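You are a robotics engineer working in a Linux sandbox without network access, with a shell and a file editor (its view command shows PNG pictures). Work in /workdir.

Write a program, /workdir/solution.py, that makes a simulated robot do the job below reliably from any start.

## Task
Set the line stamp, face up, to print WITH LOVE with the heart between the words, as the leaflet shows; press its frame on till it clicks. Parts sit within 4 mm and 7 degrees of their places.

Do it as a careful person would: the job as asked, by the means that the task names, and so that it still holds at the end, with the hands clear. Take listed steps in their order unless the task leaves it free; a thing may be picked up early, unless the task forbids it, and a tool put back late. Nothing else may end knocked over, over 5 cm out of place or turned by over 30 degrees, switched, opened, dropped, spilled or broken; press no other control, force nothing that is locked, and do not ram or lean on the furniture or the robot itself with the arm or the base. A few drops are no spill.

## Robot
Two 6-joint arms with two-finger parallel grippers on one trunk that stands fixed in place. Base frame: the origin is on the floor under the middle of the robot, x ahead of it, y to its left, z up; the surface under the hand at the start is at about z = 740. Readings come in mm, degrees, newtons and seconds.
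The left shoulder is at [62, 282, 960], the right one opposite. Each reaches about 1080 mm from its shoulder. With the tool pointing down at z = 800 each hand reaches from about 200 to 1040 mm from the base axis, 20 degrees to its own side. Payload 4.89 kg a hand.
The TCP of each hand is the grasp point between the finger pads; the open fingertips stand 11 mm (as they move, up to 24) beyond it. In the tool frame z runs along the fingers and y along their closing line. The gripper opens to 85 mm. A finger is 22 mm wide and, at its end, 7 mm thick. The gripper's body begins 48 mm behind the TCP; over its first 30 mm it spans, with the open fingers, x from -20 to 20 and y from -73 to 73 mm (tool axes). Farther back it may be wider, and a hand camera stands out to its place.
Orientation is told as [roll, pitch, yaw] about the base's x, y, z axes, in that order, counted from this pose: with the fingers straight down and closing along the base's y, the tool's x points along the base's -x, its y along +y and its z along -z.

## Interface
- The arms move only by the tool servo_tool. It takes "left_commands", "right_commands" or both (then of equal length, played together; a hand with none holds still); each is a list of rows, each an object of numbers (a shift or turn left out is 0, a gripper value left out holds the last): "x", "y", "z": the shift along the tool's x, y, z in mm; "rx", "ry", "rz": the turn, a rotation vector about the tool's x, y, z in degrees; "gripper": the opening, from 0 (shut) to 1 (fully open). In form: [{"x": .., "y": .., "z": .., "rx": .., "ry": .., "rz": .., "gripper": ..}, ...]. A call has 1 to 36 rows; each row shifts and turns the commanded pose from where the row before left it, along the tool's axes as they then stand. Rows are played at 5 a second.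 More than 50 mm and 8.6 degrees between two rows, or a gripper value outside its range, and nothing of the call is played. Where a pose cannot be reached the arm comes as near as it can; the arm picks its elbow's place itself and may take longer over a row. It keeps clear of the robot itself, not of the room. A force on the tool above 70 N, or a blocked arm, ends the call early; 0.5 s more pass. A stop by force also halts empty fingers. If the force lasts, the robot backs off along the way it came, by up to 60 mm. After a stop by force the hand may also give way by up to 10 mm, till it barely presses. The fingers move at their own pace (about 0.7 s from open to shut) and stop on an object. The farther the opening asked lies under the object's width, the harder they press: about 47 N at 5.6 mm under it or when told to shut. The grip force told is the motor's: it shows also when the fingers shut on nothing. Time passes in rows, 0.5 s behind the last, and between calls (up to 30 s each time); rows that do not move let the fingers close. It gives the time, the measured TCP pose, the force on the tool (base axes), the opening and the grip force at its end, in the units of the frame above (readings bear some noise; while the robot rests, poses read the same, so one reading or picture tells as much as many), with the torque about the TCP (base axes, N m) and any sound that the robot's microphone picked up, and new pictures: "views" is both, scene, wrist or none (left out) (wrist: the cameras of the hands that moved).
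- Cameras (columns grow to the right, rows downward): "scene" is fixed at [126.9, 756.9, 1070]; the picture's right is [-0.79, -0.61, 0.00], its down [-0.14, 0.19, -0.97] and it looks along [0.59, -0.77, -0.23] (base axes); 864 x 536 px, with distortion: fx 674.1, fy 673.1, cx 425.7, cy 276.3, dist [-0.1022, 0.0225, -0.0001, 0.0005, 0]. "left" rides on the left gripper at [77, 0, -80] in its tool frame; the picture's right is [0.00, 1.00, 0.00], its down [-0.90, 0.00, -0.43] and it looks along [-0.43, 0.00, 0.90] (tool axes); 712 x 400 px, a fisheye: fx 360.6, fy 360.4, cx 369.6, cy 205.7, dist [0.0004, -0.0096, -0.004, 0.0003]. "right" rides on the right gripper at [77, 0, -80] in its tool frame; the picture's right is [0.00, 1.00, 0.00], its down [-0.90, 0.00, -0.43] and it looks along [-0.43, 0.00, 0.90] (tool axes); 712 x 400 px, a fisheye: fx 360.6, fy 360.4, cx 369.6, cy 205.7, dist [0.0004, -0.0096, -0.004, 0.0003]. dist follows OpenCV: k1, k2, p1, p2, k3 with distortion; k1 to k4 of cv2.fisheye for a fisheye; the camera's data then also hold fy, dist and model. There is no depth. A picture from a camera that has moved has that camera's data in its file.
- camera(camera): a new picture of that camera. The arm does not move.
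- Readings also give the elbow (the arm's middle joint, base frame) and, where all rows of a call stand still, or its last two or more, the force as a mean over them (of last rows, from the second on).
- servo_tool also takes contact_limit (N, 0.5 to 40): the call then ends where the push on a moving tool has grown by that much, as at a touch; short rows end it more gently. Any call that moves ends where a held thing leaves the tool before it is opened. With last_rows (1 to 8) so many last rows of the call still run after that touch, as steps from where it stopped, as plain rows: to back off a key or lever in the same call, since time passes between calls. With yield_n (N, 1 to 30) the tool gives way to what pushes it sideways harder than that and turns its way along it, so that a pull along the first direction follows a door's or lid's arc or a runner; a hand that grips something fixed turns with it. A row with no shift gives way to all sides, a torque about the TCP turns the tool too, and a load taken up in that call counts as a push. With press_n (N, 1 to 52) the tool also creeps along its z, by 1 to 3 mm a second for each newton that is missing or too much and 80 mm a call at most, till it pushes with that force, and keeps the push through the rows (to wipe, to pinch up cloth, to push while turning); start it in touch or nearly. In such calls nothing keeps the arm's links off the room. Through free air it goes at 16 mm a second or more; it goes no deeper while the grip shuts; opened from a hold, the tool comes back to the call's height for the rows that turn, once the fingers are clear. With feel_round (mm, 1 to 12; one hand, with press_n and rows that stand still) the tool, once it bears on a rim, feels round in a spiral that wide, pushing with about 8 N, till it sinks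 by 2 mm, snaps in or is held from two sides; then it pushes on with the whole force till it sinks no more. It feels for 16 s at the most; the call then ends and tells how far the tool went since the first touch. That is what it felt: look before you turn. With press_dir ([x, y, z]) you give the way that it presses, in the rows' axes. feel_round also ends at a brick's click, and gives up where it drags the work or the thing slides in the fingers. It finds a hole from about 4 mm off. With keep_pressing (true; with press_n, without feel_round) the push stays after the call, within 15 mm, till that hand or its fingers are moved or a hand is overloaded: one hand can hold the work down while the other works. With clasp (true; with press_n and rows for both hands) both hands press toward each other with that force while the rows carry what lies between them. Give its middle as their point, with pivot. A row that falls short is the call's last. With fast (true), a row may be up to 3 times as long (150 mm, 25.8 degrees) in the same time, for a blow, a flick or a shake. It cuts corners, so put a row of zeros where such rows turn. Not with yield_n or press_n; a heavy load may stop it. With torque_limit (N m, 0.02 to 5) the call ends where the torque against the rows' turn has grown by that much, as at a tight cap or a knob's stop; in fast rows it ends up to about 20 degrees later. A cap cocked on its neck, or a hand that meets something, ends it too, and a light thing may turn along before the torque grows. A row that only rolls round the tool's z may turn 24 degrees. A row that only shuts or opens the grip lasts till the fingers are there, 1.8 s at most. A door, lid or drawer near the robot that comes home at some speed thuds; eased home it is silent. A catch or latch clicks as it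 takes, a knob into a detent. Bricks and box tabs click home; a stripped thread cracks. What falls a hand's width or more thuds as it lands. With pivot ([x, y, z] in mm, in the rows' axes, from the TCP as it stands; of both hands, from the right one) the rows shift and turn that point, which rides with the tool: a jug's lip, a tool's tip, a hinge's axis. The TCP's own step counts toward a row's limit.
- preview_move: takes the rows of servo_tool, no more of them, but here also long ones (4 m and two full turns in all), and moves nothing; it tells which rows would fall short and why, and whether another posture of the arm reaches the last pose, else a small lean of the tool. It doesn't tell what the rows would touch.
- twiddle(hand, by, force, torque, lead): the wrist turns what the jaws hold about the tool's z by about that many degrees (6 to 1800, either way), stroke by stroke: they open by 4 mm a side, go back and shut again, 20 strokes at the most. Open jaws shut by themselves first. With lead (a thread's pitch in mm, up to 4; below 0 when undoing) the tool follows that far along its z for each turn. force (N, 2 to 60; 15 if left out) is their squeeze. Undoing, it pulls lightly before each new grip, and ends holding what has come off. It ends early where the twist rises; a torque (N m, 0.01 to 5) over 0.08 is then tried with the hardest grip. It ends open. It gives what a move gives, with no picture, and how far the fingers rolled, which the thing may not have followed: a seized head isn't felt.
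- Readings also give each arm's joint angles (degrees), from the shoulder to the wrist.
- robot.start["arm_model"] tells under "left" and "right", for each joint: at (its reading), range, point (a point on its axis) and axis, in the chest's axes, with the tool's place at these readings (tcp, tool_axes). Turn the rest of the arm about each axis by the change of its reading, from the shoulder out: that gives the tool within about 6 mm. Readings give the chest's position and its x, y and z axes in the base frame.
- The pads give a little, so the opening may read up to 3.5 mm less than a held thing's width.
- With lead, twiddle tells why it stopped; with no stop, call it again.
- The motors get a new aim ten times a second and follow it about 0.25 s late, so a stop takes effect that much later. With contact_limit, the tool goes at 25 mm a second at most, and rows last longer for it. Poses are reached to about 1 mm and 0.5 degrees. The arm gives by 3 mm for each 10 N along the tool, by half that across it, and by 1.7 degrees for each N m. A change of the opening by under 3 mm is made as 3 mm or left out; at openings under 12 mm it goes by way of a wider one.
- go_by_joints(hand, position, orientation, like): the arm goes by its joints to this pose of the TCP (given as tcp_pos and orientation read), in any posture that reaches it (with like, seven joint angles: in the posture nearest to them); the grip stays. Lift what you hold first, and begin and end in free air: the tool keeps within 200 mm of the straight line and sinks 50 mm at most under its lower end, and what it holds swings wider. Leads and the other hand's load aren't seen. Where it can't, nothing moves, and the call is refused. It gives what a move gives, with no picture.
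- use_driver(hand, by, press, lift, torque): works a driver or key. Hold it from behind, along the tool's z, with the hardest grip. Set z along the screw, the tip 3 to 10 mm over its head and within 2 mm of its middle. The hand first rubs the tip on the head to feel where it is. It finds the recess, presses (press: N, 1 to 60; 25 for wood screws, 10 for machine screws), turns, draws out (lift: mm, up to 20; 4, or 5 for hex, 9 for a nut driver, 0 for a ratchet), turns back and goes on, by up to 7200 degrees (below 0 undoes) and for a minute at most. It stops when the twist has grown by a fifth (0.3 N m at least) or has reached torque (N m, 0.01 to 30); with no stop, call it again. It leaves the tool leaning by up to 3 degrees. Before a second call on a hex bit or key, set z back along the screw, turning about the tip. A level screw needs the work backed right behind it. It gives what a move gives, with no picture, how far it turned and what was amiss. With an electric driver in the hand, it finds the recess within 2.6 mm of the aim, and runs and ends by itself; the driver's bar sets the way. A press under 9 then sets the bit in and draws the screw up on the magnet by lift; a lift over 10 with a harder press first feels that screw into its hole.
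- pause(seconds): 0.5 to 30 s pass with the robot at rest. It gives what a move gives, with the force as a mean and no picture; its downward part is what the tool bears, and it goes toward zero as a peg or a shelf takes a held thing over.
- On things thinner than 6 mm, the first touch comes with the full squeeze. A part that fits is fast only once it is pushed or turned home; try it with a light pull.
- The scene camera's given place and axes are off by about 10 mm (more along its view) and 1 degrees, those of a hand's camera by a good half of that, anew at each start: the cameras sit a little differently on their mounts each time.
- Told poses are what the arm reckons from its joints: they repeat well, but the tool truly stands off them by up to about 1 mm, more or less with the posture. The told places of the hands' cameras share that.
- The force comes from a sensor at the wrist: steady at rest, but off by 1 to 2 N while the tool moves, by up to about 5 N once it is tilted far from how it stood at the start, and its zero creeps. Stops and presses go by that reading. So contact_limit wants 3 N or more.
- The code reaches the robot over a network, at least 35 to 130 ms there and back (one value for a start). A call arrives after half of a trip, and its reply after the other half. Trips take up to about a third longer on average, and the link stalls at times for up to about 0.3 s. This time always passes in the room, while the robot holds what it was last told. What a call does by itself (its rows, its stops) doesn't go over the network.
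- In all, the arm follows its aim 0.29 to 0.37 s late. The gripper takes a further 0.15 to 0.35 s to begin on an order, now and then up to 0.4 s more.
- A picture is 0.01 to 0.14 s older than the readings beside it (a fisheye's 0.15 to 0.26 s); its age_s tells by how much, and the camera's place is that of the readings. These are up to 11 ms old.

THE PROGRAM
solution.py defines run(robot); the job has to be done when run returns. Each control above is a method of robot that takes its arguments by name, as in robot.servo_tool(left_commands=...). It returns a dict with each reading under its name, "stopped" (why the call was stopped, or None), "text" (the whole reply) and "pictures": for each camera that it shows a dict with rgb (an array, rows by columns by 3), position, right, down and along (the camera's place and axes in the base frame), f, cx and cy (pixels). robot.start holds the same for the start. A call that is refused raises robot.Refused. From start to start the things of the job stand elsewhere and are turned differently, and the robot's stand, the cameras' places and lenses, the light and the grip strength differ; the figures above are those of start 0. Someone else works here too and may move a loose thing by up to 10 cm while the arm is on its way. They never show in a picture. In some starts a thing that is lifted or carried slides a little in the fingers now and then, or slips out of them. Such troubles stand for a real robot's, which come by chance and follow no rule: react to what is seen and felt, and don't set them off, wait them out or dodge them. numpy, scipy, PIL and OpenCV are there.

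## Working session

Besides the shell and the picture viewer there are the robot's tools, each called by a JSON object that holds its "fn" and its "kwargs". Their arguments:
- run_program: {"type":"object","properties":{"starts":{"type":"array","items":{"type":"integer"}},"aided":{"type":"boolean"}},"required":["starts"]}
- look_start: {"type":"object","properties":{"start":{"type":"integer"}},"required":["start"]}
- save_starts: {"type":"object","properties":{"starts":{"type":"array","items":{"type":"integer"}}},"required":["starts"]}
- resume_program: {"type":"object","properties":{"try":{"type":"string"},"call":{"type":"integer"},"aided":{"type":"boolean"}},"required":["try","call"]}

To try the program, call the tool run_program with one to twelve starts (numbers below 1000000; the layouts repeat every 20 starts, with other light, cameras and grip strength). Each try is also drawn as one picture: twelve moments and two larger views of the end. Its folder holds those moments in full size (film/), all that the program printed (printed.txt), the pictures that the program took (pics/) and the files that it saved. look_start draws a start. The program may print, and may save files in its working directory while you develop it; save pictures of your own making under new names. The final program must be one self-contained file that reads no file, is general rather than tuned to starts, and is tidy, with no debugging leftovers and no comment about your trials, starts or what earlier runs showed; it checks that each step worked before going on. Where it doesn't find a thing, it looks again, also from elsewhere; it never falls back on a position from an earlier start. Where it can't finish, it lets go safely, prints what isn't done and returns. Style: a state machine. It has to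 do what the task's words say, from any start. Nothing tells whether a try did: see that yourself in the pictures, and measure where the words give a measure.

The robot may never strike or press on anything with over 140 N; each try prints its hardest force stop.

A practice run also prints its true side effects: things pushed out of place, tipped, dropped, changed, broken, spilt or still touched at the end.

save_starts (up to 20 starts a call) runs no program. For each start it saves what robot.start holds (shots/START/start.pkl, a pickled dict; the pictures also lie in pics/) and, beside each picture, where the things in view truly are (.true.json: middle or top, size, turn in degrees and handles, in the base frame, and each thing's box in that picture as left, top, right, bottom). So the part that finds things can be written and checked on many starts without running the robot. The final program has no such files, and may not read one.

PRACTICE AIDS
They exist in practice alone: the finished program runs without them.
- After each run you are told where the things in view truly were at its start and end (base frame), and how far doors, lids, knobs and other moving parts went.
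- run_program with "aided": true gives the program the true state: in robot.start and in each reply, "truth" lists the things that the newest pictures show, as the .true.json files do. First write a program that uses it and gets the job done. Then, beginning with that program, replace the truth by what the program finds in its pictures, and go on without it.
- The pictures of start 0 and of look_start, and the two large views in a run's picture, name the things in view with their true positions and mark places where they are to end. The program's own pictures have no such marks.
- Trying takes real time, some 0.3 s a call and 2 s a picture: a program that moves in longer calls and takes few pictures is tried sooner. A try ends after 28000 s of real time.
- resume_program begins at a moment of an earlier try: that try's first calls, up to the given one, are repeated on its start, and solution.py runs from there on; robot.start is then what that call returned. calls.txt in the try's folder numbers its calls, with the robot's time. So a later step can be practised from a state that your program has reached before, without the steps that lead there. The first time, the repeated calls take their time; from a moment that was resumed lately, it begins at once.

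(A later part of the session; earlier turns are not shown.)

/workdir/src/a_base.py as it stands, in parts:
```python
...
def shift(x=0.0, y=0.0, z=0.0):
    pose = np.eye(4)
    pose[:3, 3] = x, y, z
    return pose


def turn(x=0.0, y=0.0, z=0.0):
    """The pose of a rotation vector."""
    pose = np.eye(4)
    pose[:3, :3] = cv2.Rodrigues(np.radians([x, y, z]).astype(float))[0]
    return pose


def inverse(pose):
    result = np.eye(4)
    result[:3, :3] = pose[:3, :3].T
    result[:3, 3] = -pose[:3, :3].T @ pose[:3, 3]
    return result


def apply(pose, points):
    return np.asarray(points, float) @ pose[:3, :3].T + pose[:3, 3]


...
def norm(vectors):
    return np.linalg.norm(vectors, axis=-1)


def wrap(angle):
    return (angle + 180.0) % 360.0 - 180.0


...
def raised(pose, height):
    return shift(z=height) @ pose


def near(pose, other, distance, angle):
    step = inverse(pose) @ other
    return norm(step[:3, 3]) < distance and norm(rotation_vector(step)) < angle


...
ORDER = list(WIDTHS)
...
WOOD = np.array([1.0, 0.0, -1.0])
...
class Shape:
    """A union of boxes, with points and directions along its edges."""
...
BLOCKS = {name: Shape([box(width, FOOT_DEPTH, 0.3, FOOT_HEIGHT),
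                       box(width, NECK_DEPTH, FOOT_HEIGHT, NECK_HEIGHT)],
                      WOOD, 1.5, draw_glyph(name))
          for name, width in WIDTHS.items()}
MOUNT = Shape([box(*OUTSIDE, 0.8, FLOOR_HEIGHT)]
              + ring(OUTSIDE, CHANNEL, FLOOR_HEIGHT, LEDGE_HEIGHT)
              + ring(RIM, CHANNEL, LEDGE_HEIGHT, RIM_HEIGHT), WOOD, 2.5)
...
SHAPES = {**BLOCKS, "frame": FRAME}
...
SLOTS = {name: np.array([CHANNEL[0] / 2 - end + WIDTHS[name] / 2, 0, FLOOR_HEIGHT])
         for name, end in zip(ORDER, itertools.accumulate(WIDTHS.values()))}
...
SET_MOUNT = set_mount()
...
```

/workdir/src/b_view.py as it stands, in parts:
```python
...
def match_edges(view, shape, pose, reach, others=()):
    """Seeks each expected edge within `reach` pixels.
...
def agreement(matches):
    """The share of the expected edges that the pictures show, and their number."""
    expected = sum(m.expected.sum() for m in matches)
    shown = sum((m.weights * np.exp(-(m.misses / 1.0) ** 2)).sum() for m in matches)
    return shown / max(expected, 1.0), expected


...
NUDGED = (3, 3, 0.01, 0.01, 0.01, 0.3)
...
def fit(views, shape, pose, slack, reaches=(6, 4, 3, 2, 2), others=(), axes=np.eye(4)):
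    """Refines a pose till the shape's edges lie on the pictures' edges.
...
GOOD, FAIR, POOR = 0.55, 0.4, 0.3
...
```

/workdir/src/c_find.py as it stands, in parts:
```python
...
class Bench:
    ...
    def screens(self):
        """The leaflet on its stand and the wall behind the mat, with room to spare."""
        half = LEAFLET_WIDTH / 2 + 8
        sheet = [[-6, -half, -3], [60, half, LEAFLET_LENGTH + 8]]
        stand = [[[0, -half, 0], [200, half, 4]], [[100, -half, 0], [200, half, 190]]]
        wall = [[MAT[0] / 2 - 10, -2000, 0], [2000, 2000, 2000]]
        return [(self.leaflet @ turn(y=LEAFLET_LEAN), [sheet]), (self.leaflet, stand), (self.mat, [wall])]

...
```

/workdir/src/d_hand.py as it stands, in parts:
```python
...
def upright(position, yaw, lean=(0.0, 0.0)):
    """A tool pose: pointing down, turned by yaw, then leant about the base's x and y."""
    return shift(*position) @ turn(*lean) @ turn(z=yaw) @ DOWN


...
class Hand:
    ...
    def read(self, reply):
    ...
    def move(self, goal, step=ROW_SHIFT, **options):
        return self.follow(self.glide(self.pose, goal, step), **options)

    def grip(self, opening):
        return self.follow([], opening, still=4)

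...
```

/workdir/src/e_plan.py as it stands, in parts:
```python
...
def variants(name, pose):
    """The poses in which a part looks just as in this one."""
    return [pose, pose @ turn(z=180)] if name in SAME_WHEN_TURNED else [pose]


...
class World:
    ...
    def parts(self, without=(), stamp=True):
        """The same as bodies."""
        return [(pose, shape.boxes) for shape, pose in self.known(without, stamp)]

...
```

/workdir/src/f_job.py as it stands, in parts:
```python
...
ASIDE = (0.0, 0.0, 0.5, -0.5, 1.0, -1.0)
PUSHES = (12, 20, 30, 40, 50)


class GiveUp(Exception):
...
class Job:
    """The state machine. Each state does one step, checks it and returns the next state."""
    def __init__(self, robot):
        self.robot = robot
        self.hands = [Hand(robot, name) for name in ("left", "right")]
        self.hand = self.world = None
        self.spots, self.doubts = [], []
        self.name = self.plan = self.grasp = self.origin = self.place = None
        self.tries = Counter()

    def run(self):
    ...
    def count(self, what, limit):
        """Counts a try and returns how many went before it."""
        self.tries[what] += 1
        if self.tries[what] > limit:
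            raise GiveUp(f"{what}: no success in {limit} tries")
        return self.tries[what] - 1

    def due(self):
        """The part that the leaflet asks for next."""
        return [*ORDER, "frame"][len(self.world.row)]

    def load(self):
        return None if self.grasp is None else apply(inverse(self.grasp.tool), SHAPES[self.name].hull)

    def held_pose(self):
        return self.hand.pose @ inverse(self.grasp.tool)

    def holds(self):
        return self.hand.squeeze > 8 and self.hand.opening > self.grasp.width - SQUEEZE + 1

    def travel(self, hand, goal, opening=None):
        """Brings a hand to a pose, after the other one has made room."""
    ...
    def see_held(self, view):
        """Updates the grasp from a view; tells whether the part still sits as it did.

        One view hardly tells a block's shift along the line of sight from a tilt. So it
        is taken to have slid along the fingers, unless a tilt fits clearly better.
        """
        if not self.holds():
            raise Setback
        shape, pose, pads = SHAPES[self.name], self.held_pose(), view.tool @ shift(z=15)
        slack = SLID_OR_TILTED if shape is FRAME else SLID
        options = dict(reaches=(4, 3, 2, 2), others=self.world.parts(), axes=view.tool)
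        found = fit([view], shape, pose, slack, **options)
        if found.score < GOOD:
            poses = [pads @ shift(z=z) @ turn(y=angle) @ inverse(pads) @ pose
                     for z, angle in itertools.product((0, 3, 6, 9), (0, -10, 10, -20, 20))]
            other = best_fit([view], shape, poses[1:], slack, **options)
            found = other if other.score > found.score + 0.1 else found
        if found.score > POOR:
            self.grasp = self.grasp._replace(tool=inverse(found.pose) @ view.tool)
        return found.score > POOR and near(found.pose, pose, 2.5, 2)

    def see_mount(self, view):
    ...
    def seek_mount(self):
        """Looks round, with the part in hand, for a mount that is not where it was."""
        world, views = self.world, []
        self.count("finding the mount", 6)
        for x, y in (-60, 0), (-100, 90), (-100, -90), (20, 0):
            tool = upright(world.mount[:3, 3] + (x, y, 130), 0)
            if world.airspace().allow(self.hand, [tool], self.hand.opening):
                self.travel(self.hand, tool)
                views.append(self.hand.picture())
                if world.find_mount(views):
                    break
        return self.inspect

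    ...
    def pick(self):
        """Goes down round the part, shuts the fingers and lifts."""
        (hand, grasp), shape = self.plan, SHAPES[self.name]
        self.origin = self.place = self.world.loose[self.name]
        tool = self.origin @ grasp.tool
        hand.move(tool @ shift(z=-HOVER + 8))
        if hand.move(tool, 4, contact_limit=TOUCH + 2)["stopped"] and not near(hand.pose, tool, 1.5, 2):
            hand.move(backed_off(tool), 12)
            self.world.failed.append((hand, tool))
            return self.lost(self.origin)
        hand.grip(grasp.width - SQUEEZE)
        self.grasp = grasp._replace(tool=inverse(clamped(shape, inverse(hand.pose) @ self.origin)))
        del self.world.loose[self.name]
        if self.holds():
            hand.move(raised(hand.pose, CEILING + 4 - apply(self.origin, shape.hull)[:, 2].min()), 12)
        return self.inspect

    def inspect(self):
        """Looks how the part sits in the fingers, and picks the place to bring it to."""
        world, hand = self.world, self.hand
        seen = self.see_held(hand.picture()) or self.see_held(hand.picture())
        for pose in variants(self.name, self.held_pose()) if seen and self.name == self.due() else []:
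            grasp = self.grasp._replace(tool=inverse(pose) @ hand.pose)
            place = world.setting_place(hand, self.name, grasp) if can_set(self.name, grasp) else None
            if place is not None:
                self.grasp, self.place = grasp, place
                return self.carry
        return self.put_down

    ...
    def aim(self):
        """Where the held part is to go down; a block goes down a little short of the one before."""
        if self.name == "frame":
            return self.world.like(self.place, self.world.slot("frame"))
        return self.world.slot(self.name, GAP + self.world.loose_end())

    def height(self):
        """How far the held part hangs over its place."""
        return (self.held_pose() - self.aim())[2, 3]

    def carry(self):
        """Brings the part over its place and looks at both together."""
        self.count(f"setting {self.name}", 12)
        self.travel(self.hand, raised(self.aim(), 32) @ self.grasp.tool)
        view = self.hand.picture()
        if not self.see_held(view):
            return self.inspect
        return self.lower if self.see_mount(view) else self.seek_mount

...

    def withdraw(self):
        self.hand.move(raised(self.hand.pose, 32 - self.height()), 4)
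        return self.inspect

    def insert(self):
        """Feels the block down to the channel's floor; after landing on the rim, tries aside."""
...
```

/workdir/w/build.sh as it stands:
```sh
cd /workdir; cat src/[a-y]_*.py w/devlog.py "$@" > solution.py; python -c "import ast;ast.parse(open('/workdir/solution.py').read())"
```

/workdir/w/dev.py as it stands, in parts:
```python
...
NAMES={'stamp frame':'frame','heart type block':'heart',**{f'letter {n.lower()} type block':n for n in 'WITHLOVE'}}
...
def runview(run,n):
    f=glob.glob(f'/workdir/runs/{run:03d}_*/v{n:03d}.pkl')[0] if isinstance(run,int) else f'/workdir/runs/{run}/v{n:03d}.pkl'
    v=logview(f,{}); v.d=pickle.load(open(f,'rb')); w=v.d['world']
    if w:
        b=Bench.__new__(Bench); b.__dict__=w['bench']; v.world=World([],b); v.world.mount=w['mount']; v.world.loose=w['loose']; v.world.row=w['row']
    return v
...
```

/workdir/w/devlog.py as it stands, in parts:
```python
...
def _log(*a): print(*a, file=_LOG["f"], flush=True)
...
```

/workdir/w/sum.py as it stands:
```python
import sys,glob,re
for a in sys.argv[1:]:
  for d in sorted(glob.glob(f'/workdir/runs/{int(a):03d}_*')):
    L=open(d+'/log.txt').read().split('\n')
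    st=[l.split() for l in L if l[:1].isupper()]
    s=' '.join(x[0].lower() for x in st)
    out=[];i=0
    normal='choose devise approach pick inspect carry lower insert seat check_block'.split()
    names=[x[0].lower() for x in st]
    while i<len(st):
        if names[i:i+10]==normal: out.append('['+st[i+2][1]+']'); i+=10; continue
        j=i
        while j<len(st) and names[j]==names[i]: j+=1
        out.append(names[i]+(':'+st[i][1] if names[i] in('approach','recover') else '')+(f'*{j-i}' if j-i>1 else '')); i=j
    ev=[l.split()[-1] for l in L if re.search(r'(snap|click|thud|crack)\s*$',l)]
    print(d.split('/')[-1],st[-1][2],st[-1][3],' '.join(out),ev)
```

```bash
cd /workdir && python - <<'E'
p='/workdir/src/f_job.py'; s=open(p).read()
def rep(a,b):
    global s
    assert s.count(a)==1,a
    s=s.replace(a,b)
rep('''        self.tries = Counter()
''','''        self.tries, self.offers = Counter(), 0
''')
rep('''        is taken to have slid along the fingers, unless a tilt fits clearly better.
''','''        is taken to have slid along the fingers, unless a tilt fits clearly better.
        For a part that has been fetched again and again, a faint fit has to do.
''')
rep('''        if found.score > POOR:
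            self.grasp = self.grasp._replace(tool=inverse(found.pose) @ view.tool)
        return found.score > POOR and near(found.pose, pose, 2.5, 2)
''','''        if found.score < (POOR if self.tries[f"fetching {self.name}"] < 4 else POOR / 2):
            return False
        self.grasp = self.grasp._replace(tool=inverse(found.pose) @ view.tool)
        return near(found.pose, pose, 2.5, 2)
''')
rep('''        del self.world.loose[self.name]
        if self.holds():
''','''        self.offers = 0
        del self.world.loose[self.name]
        if self.holds():
''')
rep('''        for pose in variants(self.name, self.held_pose()) if seen and self.name == self.due() else []:
''','''        if not seen or self.name != self.due() or self.offers == OFFERS_PER_GRASP:
            return self.put_down
        for pose in variants(self.name, self.held_pose()):
''')
rep('''        self.count(f"setting {self.name}", 12)
''','''        self.offers += 1
''')
rep('''PUSHES = (12, 20, 30, 40, 50)
''','''PUSHES = (12, 20, 30, 40, 50)
OFFERS_PER_GRASP = 3
''')
open(p,'w').write(s)
E
cat > w/fake.py <<'E'


# ---- dev only: stages troubles that seldom come by themselves
_done = set()
def _once(key):
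    if key in _done: return False
    _done.add(key); _log("   STAGED", key); return True
_carry0, _approach0, _fit_frame0, _check_row0 = Job.carry, Job.approach, Job.fit_frame, Job.check_row
_rng = np.random.default_rng(5)
def _jolt(pose, reach):
    a = _rng.uniform(0, 2 * np.pi)
    return shift(reach * np.cos(a), reach * np.sin(a)) @ pose @ turn(z=_rng.uniform(-25, 25))
def _carry1(self):
    if self.name in ("W", "H", "V") and _once("mount moved " + self.name):
        self.world.mount = _jolt(self.world.mount, {"W": 90, "H": 50, "V": 20}[self.name])
    if self.name == "L" and _once("mount moved along"):
        self.world.mount = self.world.mount @ shift(x=25)
    if self.name == "frame" and _once("frame drop"):
        pose = raised(self.aim(), 30) @ shift(_rng.uniform(-15, 15), _rng.uniform(-8, 8)) @ turn(z=_rng.uniform(-12, 12))
        self.travel(self.hand, pose @ self.grasp.tool)
        self.hand.grip(60); self.hand.squeeze = 0
        raise Setback
    return _carry0(self)
def _approach1(self):
    if self.name == "frame" and _once("frame moved"):
        self.world.loose["frame"] = _jolt(self.world.loose["frame"], 40)
    return _approach0(self)
def _fit_frame1(self):
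    if _once("frame off"):
        self.world.mount = self.world.mount @ shift(0.8, 1.2)
    return _fit_frame0(self)
def _check_row1(self):
    if _once("row wrong"):
        inner = self.world.refit_block
        self.world.refit_block = lambda view, name: name != "V" and inner(view, name)
        try: return _check_row0(self)
        finally: del self.world.refit_block
    return _check_row0(self)
Job.carry, Job.approach, Job.fit_frame, Job.check_row = _carry1, _approach1, _fit_frame1, _check_row1
E
sh w/build.sh w/fake.py
```

```text
(no output)
```

{"fn": "run_program", "kwargs": {"starts": [17,18], "aided": true}}

```text
start 17: the program ran to its end; ended at 1352 s after 1041 calls; force stops 0; side effects: none; picture: runs/024_start17/film.png
truly, at the start (base frame, mm): stamp mount middle [719.0, -78.0, 752.0], turned -93.0 degrees; letter w type block middle [691.0, 173.0, 758.0], turned -171.0 degrees; letter i type block middle [715.0, 54.0, 752.0], turned -47.0 degrees; letter t type block middle [836.0, 235.0, 752.0], turned -16.0 degrees; letter h type block middle [839.0, 159.0, 752.0], turned 80.0 degrees; heart type block middle [817.0, 48.0, 752.0], turned 16.0 degrees; letter l type block middle [733.0, 209.0, 758.0], turned -91.0 degrees; letter o type block middle [612.0, 95.0, 758.0], turned 80.0 degrees; letter v type block middle [796.0, -156.0, 752.0], turned -49.0 degrees; letter e type block middle [641.0, 255.0, 758.0], turned -2.0 degrees; stamp frame middle [703.0, -447.0, 757.0], turned -94.0 degrees; type board middle [693.0, 200.0, 743.0], turned -91.0 degrees; frame rest middle [703.0, -447.0, 746.0], turned -94.0 degrees
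truly, at the end (base frame, mm): stamp mount middle [720.0, -74.0, 752.0], turned -94.0 degrees; letter w type block middle [724.0, -8.0, 767.0], turned 86.0 degrees; letter i type block middle [723.0, -25.0, 767.0], turned 86.0 degrees; letter t type block middle [722.0, -39.0, 767.0], turned 86.0 degrees; letter h type block middle [721.0, -56.0, 767.0], turned 86.0 degrees; heart type block middle [720.0, -75.0, 767.0], turned 86.0 degrees; letter l type block middle [604.0, -40.0, 752.0], turned 0.0 degrees; letter o type block middle [612.0, 95.0, 758.0], turned 80.0 degrees; letter v type block middle [796.0, -156.0, 752.0], turned -49.0 degrees; letter e type block middle [641.0, 255.0, 758.0], turned -2.0 degrees; stamp frame middle [703.0, -447.0, 757.0], turned -94.0 degrees; front panel middle [633.0, -808.0, 779.0], turned 90.0 degrees; end wall middle [725.0, -777.0, 783.0], turned -90.0 degrees; frame rest middle [703.0, -447.0, 746.0], turned -94.0 degrees; pen divider middle [725.0, -821.0, 779.0], turned -90.0 degrees
Not done (fetching L: no success in 20 tries). Still to be set: L, O, V, E, frame.

start 18: the program ran to its end; ended at 1320 s after 1039 calls; force stops 0; side effects: none; picture: runs/024_start18/film.png
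truly, at the start (base frame, mm): stamp mount middle [637.0, 10.0, 752.0], turned 142.0 degrees; letter w type block middle [615.0, 322.0, 758.0], turned 135.0 degrees; letter i type block middle [617.0, 434.0, 752.0], turned 167.0 degrees; letter t type block middle [458.0, 50.0, 752.0], turned -93.0 degrees; letter h type block middle [580.0, 144.0, 752.0], turned 79.0 degrees; heart type block middle [521.0, 107.0, 752.0], turned 103.0 degrees; letter l type block middle [596.0, 279.0, 758.0], turned 51.0 degrees; letter o type block middle [652.0, 144.0, 752.0], turned -137.0 degrees; letter v type block middle [440.0, 443.0, 752.0], turned 91.0 degrees; letter e type block middle [609.0, 367.0, 758.0], turned -90.0 degrees; stamp frame middle [637.0, -286.0, 757.0], turned -94.0 degrees; line stamp leaflet middle [862.0, -27.0, 873.0], turned -91.0 degrees; frame rest middle [637.0, -286.0, 746.0], turned -94.0 degrees; type board middle [609.0, 299.0, 743.0], turned -90.0 degrees
truly, at the end (base frame, mm): stamp mount middle [642.0, 7.0, 752.0], turned 142.0 degrees; letter w type block middle [694.0, -33.0, 767.0], turned -38.0 degrees; letter i type block middle [681.0, -23.0, 767.0], turned 142.0 degrees; letter t type block middle [670.0, -14.0, 767.0], turned -38.0 degrees; letter h type block middle [656.0, -4.0, 767.0], turned 142.0 degrees; heart type block middle [641.0, 8.0, 767.0], turned -38.0 degrees; letter l type block middle [552.0, -61.0, 752.0], turned 0.0 degrees; letter o type block middle [652.0, 144.0, 752.0], turned -137.0 degrees; letter v type block middle [440.0, 443.0, 752.0], turned 91.0 degrees; letter e type block middle [609.0, 367.0, 758.0], turned -90.0 degrees; stamp frame middle [637.0, -286.0, 757.0], turned -94.0 degrees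; front panel middle [533.0, -708.0, 779.0], turned 90.0 degrees; end wall middle [625.0, -677.0, 783.0], turned -90.0 degrees; pen divider middle [625.0, -721.0, 779.0], turned -90.0 degrees; panel rack middle [588.0, -787.0, 746.0], turned -90.0 degrees; type board middle [609.0, 299.0, 743.0], turned -90.0 degrees
Not done (fetching L: no success in 20 tries). Still to be set: L, O, V, E, frame.
```

```bash
cd /workdir && python w/sum.py 24 | cut -c1-900; grep -A42 "STAGED mount moved along" runs/024_start17/log.txt | cut -c1-170
```

```text
024_start17 t=1345 cpu=133 survey identify*10 puzzle choose devise approach:W pick inspect carry seek_mount inspect carry lower insert seat check_block [I] [T] choose devise approach:H pick inspect carry seek_mount inspect carry lower insert seat check_block [heart] choose devise approach:L pick inspect carry lower withdraw inspect carry lower withdraw inspect carry lower withdraw inspect put_down identify*2 puzzle choose devise approach:L pick inspect carry lower withdraw inspect carry lower withdraw inspect carry lower withdraw inspect put_down identify*2 puzzle choose devise approach:L pick inspect carry lower withdraw inspect carry lower withdraw inspect carry lower withdraw inspect put_down identify*2 puzzle choose devise approach:L pick inspect carry lower withdraw inspect carry lower withdraw inspect carry lower withdraw inspect put_down identify*2 puzzle choose devise approach:L 
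024_start18 t=1314 cpu=121 survey identify*10 puzzle choose devise approach:W pick inspect carry seek_mount inspect carry lower insert seat check_block [I] [T] choose devise approach:H pick inspect carry seek_mount inspect carry lower insert seat check_block [heart] choose devise approach:L pick inspect carry lower withdraw inspect carry lower withdraw inspect carry lower withdraw inspect put_down identify*2 puzzle choose devise approach:L pick inspect carry lower withdraw inspect carry lower withdraw inspect carry lower withdraw inspect put_down identify*2 puzzle choose devise approach:L pick inspect carry lower withdraw inspect carry lower withdraw inspect carry lower withdraw inspect put_down identify*2 puzzle choose devise approach:L pick inspect carry lower withdraw inspect carry lower withdraw inspect carry lower withdraw inspect put_down identify*2 puzzle choose devise approach:L 
   STAGED mount moved along
CARRY L t=343 cpu=49
   mv l 23 [718.8 -74.6 823.8] err [ 0.33  0.33 -1.26  0.2   0.21  0.29] op 19.1 sq 22 F [ 0.1 -0.5  0.9]   
   view 54 left
   fit L 0.68/88 [719.4 -68.8 788.2  86.    0.3] moved [-0.    0.08 -0.16 -0.    0.    0.  ]
   fit mount 0.46/305 [721.2 -47.2 740.   86.3   0. ] moved [ 0.94 -0.27 -0.   -0.   -0.   -0.11]
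LOWER L t=349 cpu=50
   mv l 2 [719.8 -72.6 818.6] err [-0.67 -0.39  0.12  0.    0.    0.  ] op 19.1 sq 22 F [-0.6 -0.9  1. ] 5.0  
   mv l 5 [719.  -73.9 814.2] err [ 0.76  0.29 -8.47  0.    0.    0.  ] op 19.1 sq 22 F [-0.4 -0.8  1.2] 5.0 stopped in row 5 (left hand): the force on the tool changed b
WITHDRAW L t=352 cpu=50
   mv l 3 [719.  -73.  822.8] err [-0.9   0.06 -0.08  0.    0.    0.  ] op 19.1 sq 23 F [ 0.  -0.4 -0.3]   
INSPECT L t=354 cpu=50
   view 55 left
   fit L 0.63/98 [719.1 -67.2 786.9  86.    0.3] moved [-0.    0.42  0.    0.    0.   -0.  ]
CARRY L t=355 cpu=50
   mv l 1 [720.1 -73.5 822.5] err [ 0.08 -0.18  0.2   0.2   0.21 -0.23] op 19.1 sq 23 F [ 0.2 -0.6  1.1]   
   view 56 left
   fit L 0.60/98 [720.2 -67.8 786.8  86.5   0.3] moved [-0.   -0.06  0.03 -0.    0.   -0.  ]
   fit mount 0.44/299 [721.5 -45.9 740.   86.2   0. ] moved [ 1.25 -0.19 -0.   -0.   -0.   -0.09]
LOWER L t=357 cpu=50
   mv l 2 [719.5 -72.1 818.5] err [ 0.1   0.51  0.19  0.    0.   -0.  ] op 19.1 sq 21 F [-0.2 -0.5  0.9] 5.0  
   mv l 5 [719.7 -72.4 814.1] err [ 0.46  0.26 -8.41  0.    0.   -0.  ] op 19.1 sq 22 F [ 0.1 -0.3  0.6] 5.0 stopped in row 5 (left hand): the force on the tool changed b
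WITHDRAW L t=360 cpu=50
   mv l 3 [719.5 -72.1 822.6] err [-0.29  0.22  0.08  0.    0.   -0.  ] op 19.1 sq 22 F [-0.4  0.2  0.2]   
INSPECT L t=361 cpu=50
   view 57 left
   fit L 0.58/98 [719.8 -66.5 787.1  86.5   0.3] moved [ 0.   -0.06  0.11  0.    0.   -0.  ]
CARRY L t=362 cpu=50
   mv l 1 [720.5 -72.7 822.5] err [ 0.51 -0.49  0.06 -0.3   0.01 -0.31] op 19.1 sq 22 F [-0.3 -0.3  0.1]   
   view 58 left
   fit L 0.62/88 [720.6 -66.9 786.8  86.5   0.3] moved [-0.   -0.34 -0.02  0.    0.   -0.  ]
   fit mount 0.42/303 [721.2 -45.8 740.   86.4   0. ] moved [ 0.09  0.31 -0.   -0.   -0.    0.19]
LOWER L t=364 cpu=51
   mv l 2 [719.9 -71.3 819.3] err [-0.75 -0.16 -0.72 -0.    0.    0.  ] op 19.1 sq 21 F [ 0.  -0.3  0.3] 5.0  
   mv l 5 [719.9 -72.3 814.3] err [ 0.29 -0.18 -8.72 -0.    0.    0.  ] op 19.1 sq 22 F [0.  0.6 1.3] 5.0 stopped in row 5 (left hand): the force on the tool changed by a
WITHDRAW L t=367 cpu=51
   mv l 3 [720.3 -71.4 822.5] err [-0.92 -0.34  0.07 -0.    0.    0.  ] op 18.7 sq 22 F [ 0.3 -0.2  0.2]   
INSPECT L t=369 cpu=51
   view 59 left
   fit L 0.68/88 [720.4 -65.6 786.7  86.5   0.3] moved [-0.    0.02 -0.09 -0.    0.    0.  ]
PUT_DOWN L t=370 cpu=51
   mv l 13 [598.1 -40.2 810.7] err [ 0.44  0.46  0.68 -0.    0.1   0.  ] op 18.7 sq 22 F [0.2 0.3 0.6]   
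   mv l 11 [599.2 -39.6 780.4] err [-0.6   1.06 -0.02  0.    0.1   0.  ] op 18.7 sq 23 F [-0.4 -0.8  0.7] 5.0  
```

```bash
cd /workdir && cat > w/t35.py <<'E'
exec(open('w/dev.py').read())
idx=pickle.load(open('w/idx.pkl','rb'))
@functools.cache
def stamp(n):
    names=ORDER[:n]
    s=Shape(np.vstack([MOUNT.boxes,*(BLOCKS[m].boxes+SLOTS[m] for m in names)]),WOOD,2.5)
    if n:
        s.outline=np.vstack([BLOCKS[m].outline+SLOTS[m] for m in names]); s.outward=np.vstack([BLOCKS[m].outward for m in names])
    return s
todo=[i for i in idx if i[2]==sys.argv[2] and i[0]!='023_start15'][int(sys.argv[1])::int(sys.argv[3])]
for run,n,state,part,held in todo:
    v=runview(run,n); d=v.d; w=v.world
    others=[*w.bench.screens(),*w.parts(stamp=False)]
    if held: others.append((v.tool@inverse(d['grasp'][0]),SHAPES[part].boxes))
    t0=time.time()
    old=fit([v],MOUNT if len(w.row)<9 else SET_MOUNT,w.mount,NUDGED,others=others+([(w.mount@p,BLOCKS[m].boxes) for m,p in w.row.items()] if len(w.row)<9 else []))
    s=stamp(len(w.row)); f=fit([v],s,w.mount,NUDGED,others=others)
    xs=np.arange(-40,41,2.); ev=[]
    for x in xs:
        sc,seen=agreement([match_edges(v,s,f.pose@shift(x=x),2,others)]); ev.append((sc,seen*(sc-0.35)))
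    ev=np.array(ev); far=abs(xs)>5
    print(run,n,part,'old %.2f new %.2f'%(old.score,f.score),'d',(inverse(old.pose)@f.pose)[:2,3].round(2),'wrong score %.2f'%ev[far,0].max(),'ev %.0f vs %.0f'%(ev[20,1],ev[far,1].max()),'%.1fs'%(time.time()-t0),flush=True)
E
python w/t35.py 0 carry 6 > w/o0.txt & python w/t35.py 3 carry 6 > w/o1.txt; wait; cat w/o0.txt w/o1.txt | sort -k3,3 -s
```

```text
019_start4 63 E old 0.62 new 0.67 d [ 0.22 -0.41] wrong score 0.31 ev 147 vs -16 2.5s
018_start1 75 E old 0.71 new 0.78 d [-0.13 -0.05] wrong score 0.38 ev 188 vs 8 2.3s
019_start6 60 E old 0.54 new 0.65 d [-0.14 -0.24] wrong score 0.27 ev 114 vs -30 2.2s
020_start11 71 E old 0.70 new 0.76 d [0.11 0.43] wrong score 0.34 ev 168 vs -2 2.3s
020_start9 63 E old 0.56 new 0.67 d [0.07 0.44] wrong score 0.32 ev 144 vs -9 2.3s
022_start4 156 E old 0.60 new 0.70 d [0.07 0.46] wrong score 0.30 ev 163 vs -19 2.4s
023_start14 71 E old 0.62 new 0.70 d [0.05 0.24] wrong score 0.31 ev 179 vs -14 2.5s
019_start5 41 H old 0.71 new 0.71 d [0.5  0.01] wrong score 0.64 ev 154 vs 104 1.8s
020_start10 46 H old 0.64 new 0.65 d [-0.06  0.07] wrong score 0.53 ev 142 vs 70 1.9s
020_start8 52 H old 0.57 new 0.60 d [-0.22  0.02] wrong score 0.50 ev 114 vs 67 1.8s
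023_start12 35 H old 0.66 new 0.65 d [0.33 0.  ] wrong score 0.59 ev 135 vs 88 1.9s
018_start0 36 H old 0.59 new 0.62 d [-0.04 -0.01] wrong score 0.52 ev 126 vs 72 1.9s
018_start3 43 H old 0.63 new 0.53 d [ 0.06 -0.03] wrong score 0.50 ev 90 vs 64 1.8s
021_start6 128 H old 0.61 new 0.66 d [0.12 0.02] wrong score 0.52 ev 146 vs 72 1.9s
019_start7 36 I old 0.61 new 0.61 d [-0.65  0.  ] wrong score 0.59 ev 91 vs 83 1.6s
020_start12 25 I old 0.70 new 0.69 d [0.72 0.01] wrong score 0.70 ev 112 vs 113 1.6s
020_start13 29 I old 0.59 new 0.58 d [ 1.83 -0.01] wrong score 0.58 ev 76 vs 79 1.6s
022_start6 35 I old 0.68 new 0.66 d [-2.22  0.  ] wrong score 0.66 ev 107 vs 104 1.6s
023_start16 27 I old 0.61 new 0.60 d [-0.02  0.  ] wrong score 0.59 ev 89 vs 86 1.6s
019_start5 25 I old 0.71 new 0.70 d [-1.7 -0. ] wrong score 0.69 ev 117 vs 116 1.6s
018_start0 59 L old 0.60 new 0.66 d [0.06 0.18] wrong score 0.39 ev 185 vs 22 2.2s
018_start1 60 L old 0.60 new 0.69 d [0.3 0.1] wrong score 0.41 ev 203 vs 34 2.1s
019_start6 45 L old 0.61 new 0.63 d [-0.28 -0.06] wrong score 0.39 ev 162 vs 21 2.1s
020_start11 56 L old 0.69 new 0.70 d [0.09 0.13] wrong score 0.46 ev 187 vs 52 2.1s
020_start9 45 L old 0.69 new 0.71 d [0.11 0.18] wrong score 0.43 ev 220 vs 46 2.3s
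022_start4 104 L old 0.65 new 0.65 d [ 0.18 -0.16] wrong score 0.39 ev 177 vs 21 2.2s
023_start14 56 L old 0.68 new 0.70 d [0.03 0.13] wrong score 0.39 ev 211 vs 23 2.2s
019_start4 45 L old 0.65 new 0.68 d [ 0.13 -0.08] wrong score 0.38 ev 198 vs 18 2.2s
018_start3 58 O old 0.65 new 0.65 d [0.25 0.13] wrong score 0.47 ev 141 vs 49 2.1s
019_start5 68 O old 0.59 new 0.67 d [ 0.07 -0.03] wrong score 0.43 ev 169 vs 37 2.2s
020_start10 61 O old 0.68 new 0.75 d [ 0.03 -0.01] wrong score 0.44 ev 219 vs 45 2.3s
020_start8 70 O old 0.69 new 0.75 d [ 0.1  -0.01] wrong score 0.42 ev 223 vs 37 2.1s
023_start12 54 O old 0.64 new 0.62 d [0.22 0.18] wrong score 0.44 ev 137 vs 40 2.2s
019_start4 30 T old 0.58 new 0.56 d [-0.77  0.  ] wrong score 0.57 ev 85 vs 77 1.8s
018_start1 45 T old 0.60 new 0.60 d [ 1.61 -0.03] wrong score 0.58 ev 91 vs 77 1.6s
019_start6 30 T old 0.69 new 0.68 d [-0.03 -0.01] wrong score 0.67 ev 121 vs 111 1.7s
020_start11 30 T old 0.61 new 0.62 d [0.18 0.  ] wrong score 0.59 ev 99 vs 83 1.7s
020_start9 30 T old 0.69 new 0.68 d [ 0.02 -0.01] wrong score 0.67 ev 121 vs 104 1.8s
022_start4 68 T old 0.61 new 0.61 d [-0.69 -0.01] wrong score 0.61 ev 103 vs 92 1.8s
023_start14 41 T old 0.70 new 0.68 d [-0.01  0.01] wrong score 0.70 ev 129 vs 128 1.8s
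019_start7 75 V old 0.59 new 0.74 d [ 0.08 -0.01] wrong score 0.38 ev 211 vs 17 2.2s
020_start13 62 V old 0.63 new 0.61 d [ 0.22 -0.16] wrong score 0.33 ev 98 vs -7 2.1s
022_start6 117 V old 0.63 new 0.67 d [-0.04 -0.33] wrong score 0.36 ev 149 vs 7 2.2s
023_start16 67 V old 0.67 new 0.71 d [ 0.04 -0.07] wrong score 0.34 ev 180 vs -5 2.2s
018_start0 71 V old 0.62 new 0.67 d [-0.05  0.5 ] wrong score 0.33 ev 154 vs -9 2.1s
018_start0 21 W old 0.65 new 0.65 d [0. 0.] wrong score 0.66 ev 98 vs 100 1.4s
018_start1 32 W old 0.75 new 0.75 d [0. 0.] wrong score 0.76 ev 130 vs 135 1.2s
018_start3 28 W old 0.58 new 0.58 d [0. 0.] wrong score 0.59 ev 82 vs 83 1.4s
021_start6 60 W old 0.70 new 0.70 d [0. 0.] wrong score 0.70 ev 113 vs 116 1.4s
022_start4 27 W old 0.63 new 0.63 d [0. 0.] wrong score 0.64 ev 94 vs 97 1.4s
020_start10 21 W old 0.67 new 0.67 d [0. 0.] wrong score 0.68 ev 102 vs 105 1.3s
020_start8 37 W old 0.64 new 0.64 d [0. 0.] wrong score 0.64 ev 90 vs 92 1.3s
023_start12 20 W old 0.68 new 0.68 d [0. 0.] wrong score 0.68 ev 102 vs 104 1.4s
019_start5 84 frame old 0.61 new 0.61 d [0. 0.] wrong score 0.29 ev 191 vs -39 2.7s
020_start10 77 frame old 0.54 new 0.54 d [0. 0.] wrong score 0.25 ev 138 vs -67 2.7s
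020_start8 86 frame old 0.62 new 0.62 d [0. 0.] wrong score 0.22 ev 208 vs -88 3.4s
023_start12 71 frame old 0.60 new 0.60 d [0. 0.] wrong score 0.27 ev 208 vs -60 3.0s
018_start3 112 frame old 0.57 new 0.57 d [0. 0.] wrong score 0.33 ev 149 vs -15 2.7s
019_start7 54 heart old 0.66 new 0.67 d [0.2  0.11] wrong score 0.45 ev 166 vs 51 2.0s
020_start12 40 heart old 0.69 new 0.68 d [0.15 0.02] wrong score 0.48 ev 169 vs 69 2.0s
020_start13 47 heart old 0.57 new 0.63 d [ 0.1  -0.05] wrong score 0.39 ev 150 vs 23 2.1s
022_start6 71 heart old 0.69 new 0.69 d [-0.09  0.  ] wrong score 0.48 ev 176 vs 67 2.0s
023_start16 48 heart old 0.60 new 0.62 d [0.09 0.03] wrong score 0.42 ev 135 vs 37 2.0s
```

```bash
cd /workdir && cat > w/t36.py <<'E'
exec(open('w/dev.py').read())
for d in sorted(glob.glob('runs/0[12][0-9]_*')):
    if int(d[5:8]) not in (18,19,20,23,24): continue
    last={}; touched=set(); out=[]
    for f in sorted(glob.glob(d+'/v*.pkl')):
        D=pickle.load(open(f,'rb'))
        if D['grasp']: touched.add(D['part'])
        for k,t in D['truth'].items():
            nm=NAMES.get(k,k); c=np.array(t['centre'],float)
            if nm in last and norm(c-last[nm][0])>12 and nm not in touched: out.append((nm,f[-7:-4],D['state'],D['part'],(c-last[nm][0]).round().tolist(),round(wrap(t['yaw']-last[nm][1]))))
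            last[nm]=(c,t['yaw'])
    print(d,out)
E
python w/t36.py
```

```text
runs/018_start0 [('L', '013', 'identify', None, [-51.0, -25.0, 0.0], 6)]
runs/018_start1 [('W', '010', 'identify', None, [-91.0, -1.0, 0.0], -8)]
runs/018_start3 [('E', '073', 'approach', 'E', [-67.0, 22.0, 0.0], -2)]
runs/019_start4 []
runs/019_start5 []
runs/019_start6 []
runs/019_start7 [('W', '016', 'identify', None, [-30.0, -56.0, 0.0], 5)]
runs/020_start10 []
runs/020_start11 [('L', '033', 'approach', 'H', [57.0, -72.0, 0.0], 0)]
runs/020_start12 []
runs/020_start13 []
runs/020_start8 [('W', '010', 'identify', None, [-87.0, -27.0, 0.0], 7)]
runs/020_start9 []
runs/023_start12 []
runs/023_start14 []
runs/023_start15 []
runs/023_start16 []
runs/024_start17 []
runs/024_start18 []
```

```bash
cd /workdir && cat > w/t37.py <<'E'
exec(open('w/dev.py').read())
INV={v:k for k,v in NAMES.items()}
acc={}
for d in sorted(glob.glob('runs/0[12][0-9]_*')):
    if int(d[5:8]) not in (18,19,20,22,23): continue
    for f in sorted(glob.glob(d+'/v*.pkl')):
        D=pickle.load(open(f,'rb'))
        if D['state']=='lower' and 'stamp mount' in D['truth']:
            t=D['truth']['stamp mount']; e=apply(inverse(D['world']['mount']),t['centre'])
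            acc.setdefault(D['part'],[]).append(e[:2])
for k,a in acc.items():
    a=np.array(a); print(k,len(a),'x',a[:,0].mean().round(2),a[:,0].std().round(2),a[:,0].min().round(1),a[:,0].max().round(1),'y',a[:,1].std().round(2))
print(t)
E
python w/t37.py; grep -A12 "^SEEK_MOUNT" runs/024_start1[78]/log.txt | cut -d/ -f3- | cut -c1-150 | head -70
```

```text
W 21 x 0.52 0.67 -0.9 1.6 y 0.43
I 19 x 0.32 0.56 -0.5 1.2 y 0.36
T 19 x 0.03 0.78 -1.8 1.3 y 0.6
H 19 x -0.1 0.49 -0.7 0.9 y 0.39
heart 20 x -0.24 0.37 -1.2 0.3 y 0.42
L 18 x -0.02 0.39 -0.5 0.8 y 0.45
O 19 x 0.05 0.44 -0.5 0.8 y 0.51
V 18 x -0.11 0.39 -1.0 0.6 y 0.47
E 29 x 0.02 0.42 -1.1 1.1 y 0.38
frame 17 x 0.29 0.31 -0.2 0.9 y 0.39
{'name': 'stamp mount', 'centre': [732.0, -131.0, 752.0], 'size': [179.0, 46.0, 24.0], 'yaw': 16.0, 'tilt': 0, 'foot_top_z': [740.0, 764.0]}
log.txt:SEEK_MOUNT W t=117 cpu=30
log.txt-   mv r 13 [ 690.  -163.7  870. ] err [-0.31 -0.06  0.   -0.1   0.1   0.4 ] op 18.7 sq 22 F [0.4 0.2 0.7]   
log.txt-   view 21 right
log.txt-   fit mount 0.82/639 [719.  -77.9 740.   86.9   0. ] moved [-0.01 -4.04 -0.   -0.   -0.    2.89]
log.txt-INSPECT W t=123 cpu=30
log.txt-   view 22 right
log.txt-   fit W 0.59/129 [ 691.8 -163.7  835.    -0.3    0.1] moved [-0.    0.07 -0.08  0.    0.   -0.  ]
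log.txt-CARRY W t=124 cpu=30
log.txt-   mv r 11 [722.4 -16.2 821. ] err [-0.07 -0.04  0.95 -0.2   0.   -0.01] op 18.7 sq 22 F [0.1 0.  0.1]   
log.txt-   view 23 right
log.txt-   fit W 0.34/129 [722.5 -14.6 786.3  86.9   0.2] moved [ 0.   -0.01  0.09 -0.    0.    0.  ]
log.txt-   fit W 0.33/121 [722.7 -11.1 788.5  86.9  10. ] moved [ 0.29 -0.01  1.64 -0.    0.    0.  ]
log.txt-   fit mount 0.62/297 [719.3 -77.9 740.   86.8   0. ] moved [-0.   -0.33  0.    0.   -0.   -0.06]
--
log.txt:SEEK_MOUNT H t=247 cpu=39
log.txt-   mv l 11 [609.6 -78.9 870.3] err [ 0.14 -0.14 -0.3   0.2   0.   -0.  ] op 18.7 sq 22 F [ 0.3 -0.8 -0.2]   
log.txt-   view 39 left
log.txt-   fit mount 0.06/475 [669.3 -78.3 740.   80.3   0. ] moved [ 0.36  0.52 -0.    0.    0.    4.33]
log.txt-   mv l 5 [569.9  10.8 870.7] err [-0.16 -0.44 -0.7  -0.3   0.1   0.  ] op 18.7 sq 22 F [ 0.2 -1.  -0.4]   
log.txt-   view 40 left
log.txt-   fit mount 0.04/762 [673.1 -79.5 740.   76.    0. ] moved [ 0.09 -3.4   0.   -0.    0.    0.05]
log.txt-   mv l 9 [ 569.2 -168.   869.7] err [ 0.54  0.76  0.3   0.2  -0.1   0.  ] op 18.7 sq 22 F [ 0.4  0.7 -0.2]   
log.txt-   view 41 left
log.txt-   fit mount 0.05/1004 [673.1 -78.8 740.   75.5   0. ] moved [ 0.82 -3.26 -0.   -0.    0.   -0.44]
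log.txt-   mv l 8 [690.4 -80.1 870. ] err [-0.66 -1.34  0.   -0.2  -0.3  -0.  ] op 18.7 sq 22 F [-0.2 -1.   0.5]   
log.txt-   view 42 left
log.txt-   fit mount 0.61/1009 [720.  -75.1 740.   86.7   0. ] moved [ 0.25 -7.5   0.   -0.    0.   -0.33]
--
log.txt:SEEK_MOUNT W t=117 cpu=32
log.txt-   mv l 7 [607.7 -75.4 869.4] err [-0.33  0.39  0.62 -0.4   0.   -0.1 ] op 18.8 sq 20 F [ 0.  -0.7 -0.1]   
log.txt-   view 21 left
log.txt-   fit mount 0.71/571 [636.9   9.1 740.  -38.2   0. ] moved [ 2.07  0.43 -0.   -0.   -0.   -2.21]
log.txt-INSPECT W t=122 cpu=32
log.txt-   view 22 left
log.txt-   fit W 0.64/130 [609.  -75.3 834.3   0.    0.4] moved [ 0.    0.07 -0.02 -0.    0.    0.  ]
log.txt-CARRY W t=123 cpu=32
log.txt-   mv l 6 [686.  -30.2 822.8] err [-0.75 -0.56 -0.82 -0.1  -0.2  -0.11] op 18.8 sq 20 F [-0.6 -0.9  0.5]   
log.txt-   view 23 left
log.txt-   fit W 0.48/129 [687.2 -31.  787.3 -38.1   0.2] moved [-0.    0.03  0.02 -0.    0.    0.  ]
log.txt-   fit W 0.42/140 [690.2 -32.6 789.  -38.1  10.2] moved [0.19 0.61 1.1  0.   0.   0.  ]
log.txt-   fit mount 0.74/319 [637.4   9.7 740.  -38.    0. ] moved [-0.01  0.72 -0.    0.    0.    0.18]
--
log.txt:SEEK_MOUNT H t=238 cpu=39
log.txt-   mv l 7 [528.4   4.1 869.3] err [ 0.28 -0.25  0.7   0.    0.    0.2 ] op 18.8 sq 21 F [ 0.6 -1.   0.6]   
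log.txt-   view 39 left
log.txt-   fit mount 0.04/410 [586.8   2.3 740.  -48.5   0. ] moved [ 0.27 -2.8   0.    0.    0.    0.12]
log.txt-   mv l 5 [488.8  93.7 869.8] err [-0.12 -0.65  0.2  -0.    0.   -0.3 ] op 18.8 sq 20 F [ 0.  -0.7  0.2]   
log.txt-   view 40 left
log.txt-   fit mount 0.03/675 [586.4   2.8 740.  -48.9   0. ] moved [-0.3  -2.72 -0.    0.   -0.   -0.29]
log.txt-   mv l 9 [488.1 -85.6 869.8] err [ 0.58  0.05  0.2  -0.    0.   -0.3 ] op 18.8 sq 21 F [ 0.5 -0.6  0.4]   
log.txt-   view 41 left
log.txt-   fit mount 0.04/996 [591.1   6.6 740.  -48.4   0. ] moved [-0.1   3.27 -0.    0.   -0.    0.27]
log.txt-   mv l 8 [609.    3.8 870.2] err [-0.32 -0.55 -0.2   0.    0.    0.3 ] op 18.8 sq 21 F [ 0.1 -0.5  0.1]   
log.txt-   view 42 left
log.txt-   fit mount 0.64/1053 [638.4   8.4 740.  -38.    0. ] moved [ 2.1   2.89 -0.   -0.   -0.    1.  ]
```

```bash
cd /workdir && python - <<'E'
p='/workdir/src/f_job.py'; s=open(p).read()
def rep(a,b):
    global s
    assert s.count(a)==1,a
    s=s.replace(a,b)
rep('''self.tries[f"fetching {self.name}"] < 4''','''self.tries[f"fetching {self.name}"] < 3''')
rep('''        """Looks round, with the part in hand, for a mount that is not where it was."""''',
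    '''        """Looks round, with the part in hand, for a mount that may not be where it was."""''')
rep('''        self.count("finding the mount", 6)
        for x, y in (-60, 0), (-100, 90), (-100, -90), (20, 0):
            tool = upright(world.mount[:3, 3] + (x, y, 130), 0)
''','''        for x, y in (10, 0), (-60, 0), (0, 90), (0, -90), (80, 0):
            tool = upright(world.mount[:3, 3] + (x, y, 150), 0)
''')
rep('''    def withdraw(self):
        self.hand.move(raised(self.hand.pose, 32 - self.height()), 4)
        return self.inspect
''','''    def withdraw(self):
        """Lifts a part that did not go in; from the second time on, doubts the mount's place."""
        self.hand.move(raised(self.hand.pose, 32 - self.height()), 4)
        return self.inspect if self.offers == 1 else self.seek_mount
''')
open(p,'w').write(s)
E
sh w/build.sh w/fake.py
```

```text
(no output)
```

{"fn": "run_program", "kwargs": {"starts": [17,18], "aided": true}}

```text
start 17: the program ran to its end; ended at 749 s after 488 calls; force stops 0; side effects: none; picture: runs/025_start17/film.png
truly, at the start (base frame, mm): stamp mount middle [719.0, -78.0, 752.0], turned -93.0 degrees; letter w type block middle [691.0, 173.0, 758.0], turned -171.0 degrees; letter i type block middle [715.0, 54.0, 752.0], turned -47.0 degrees; letter t type block middle [836.0, 235.0, 752.0], turned -16.0 degrees; letter h type block middle [839.0, 159.0, 752.0], turned 80.0 degrees; heart type block middle [817.0, 48.0, 752.0], turned 16.0 degrees; letter l type block middle [733.0, 209.0, 758.0], turned -91.0 degrees; letter o type block middle [612.0, 95.0, 758.0], turned 80.0 degrees; letter v type block middle [796.0, -156.0, 752.0], turned -49.0 degrees; letter e type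 block middle [641.0, 255.0, 758.0], turned -2.0 degrees; stamp frame middle [703.0, -447.0, 757.0], turned -94.0 degrees; type board middle [693.0, 200.0, 743.0], turned -91.0 degrees; frame rest middle [703.0, -447.0, 746.0], turned -94.0 degrees
truly, at the end (base frame, mm): stamp mount middle [715.0, -69.0, 752.0], turned -89.0 degrees; letter w type block middle [714.0, -3.0, 767.0], turned 91.0 degrees; letter i type block middle [714.0, -20.0, 767.0], turned 91.0 degrees; letter t type block middle [714.0, -34.0, 767.0], turned 91.0 degrees; letter h type block middle [715.0, -51.0, 767.0], turned 91.0 degrees; heart type block middle [715.0, -70.0, 767.0], turned 91.0 degrees; letter l type block middle [715.0, -87.0, 767.0], turned 91.0 degrees; letter o type block middle [716.0, -103.0, 767.0], turned -89.0 degrees; letter v type block middle [717.0, -132.0, 771.0], turned 93.0 degrees; letter e type block middle [603.0, -70.0, 752.0], turned 0.0 degrees; stamp frame middle [703.0, -447.0, 757.0], turned -94.0 degrees; front panel middle [633.0, -808.0, 779.0], turned 90.0 degrees; end wall middle [725.0, -777.0, 783.0], turned -90.0 degrees; frame rest middle [703.0, -447.0, 746.0], turned -94.0 degrees; pen divider middle [725.0, -821.0, 779.0], turned -90.0 degrees
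Not done (fetching V: no success in 20 tries). Still to be set: V, E, frame.

start 18: the program ran to its end; ended at 799 s after 539 calls; force stops 0; side effects: none; picture: runs/025_start18/film.png
truly, at the start (base frame, mm): stamp mount middle [637.0, 10.0, 752.0], turned 142.0 degrees; letter w type block middle [615.0, 322.0, 758.0], turned 135.0 degrees; letter i type block middle [617.0, 434.0, 752.0], turned 167.0 degrees; letter t type block middle [458.0, 50.0, 752.0], turned -93.0 degrees; letter h type block middle [580.0, 144.0, 752.0], turned 79.0 degrees; heart type block middle [521.0, 107.0, 752.0], turned 103.0 degrees; letter l type block middle [596.0, 279.0, 758.0], turned 51.0 degrees; letter o type block middle [652.0, 144.0, 752.0], turned -137.0 degrees; letter v type block middle [440.0, 443.0, 752.0], turned 91.0 degrees; letter e type block middle [609.0, 367.0, 758.0], turned -90.0 degrees; stamp frame middle [637.0, -286.0, 757.0], turned -94.0 degrees; line stamp leaflet middle [862.0, -27.0, 873.0], turned -91.0 degrees; frame rest middle [637.0, -286.0, 746.0], turned -94.0 degrees; type board middle [609.0, 299.0, 743.0], turned -90.0 degrees
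truly, at the end (base frame, mm): stamp mount middle [652.0, 10.0, 752.0], turned 149.0 degrees; letter w type block middle [708.0, -24.0, 767.0], turned -31.0 degrees; letter i type block middle [694.0, -15.0, 767.0], turned 149.0 degrees; letter t type block middle [682.0, -8.0, 767.0], turned -31.0 degrees; letter h type block middle [667.0, 1.0, 767.0], turned 149.0 degrees; heart type block middle [651.0, 10.0, 767.0], turned -31.0 degrees; letter l type block middle [636.0, 19.0, 767.0], turned -31.0 degrees; letter o type block middle [622.0, 28.0, 767.0], turned 149.0 degrees; letter v type block middle [606.0, 37.0, 767.0], turned -31.0 degrees; letter e type block middle [592.0, 45.0, 767.0], turned -30.0 degrees; stamp frame middle [656.0, 45.0, 757.0], turned 150.0 degrees; front panel middle [533.0, -708.0, 779.0], turned 90.0 degrees; end wall middle [625.0, -677.0, 783.0], turned -90.0 degrees; pen divider middle [625.0, -721.0, 779.0], turned -90.0 degrees; panel rack middle [588.0, -787.0, 746.0], turned -90.0 degrees; type board middle [609.0, 299.0, 743.0], turned -90.0 degrees
Not done (no way to grasp frame). Still to be set: frame.
```

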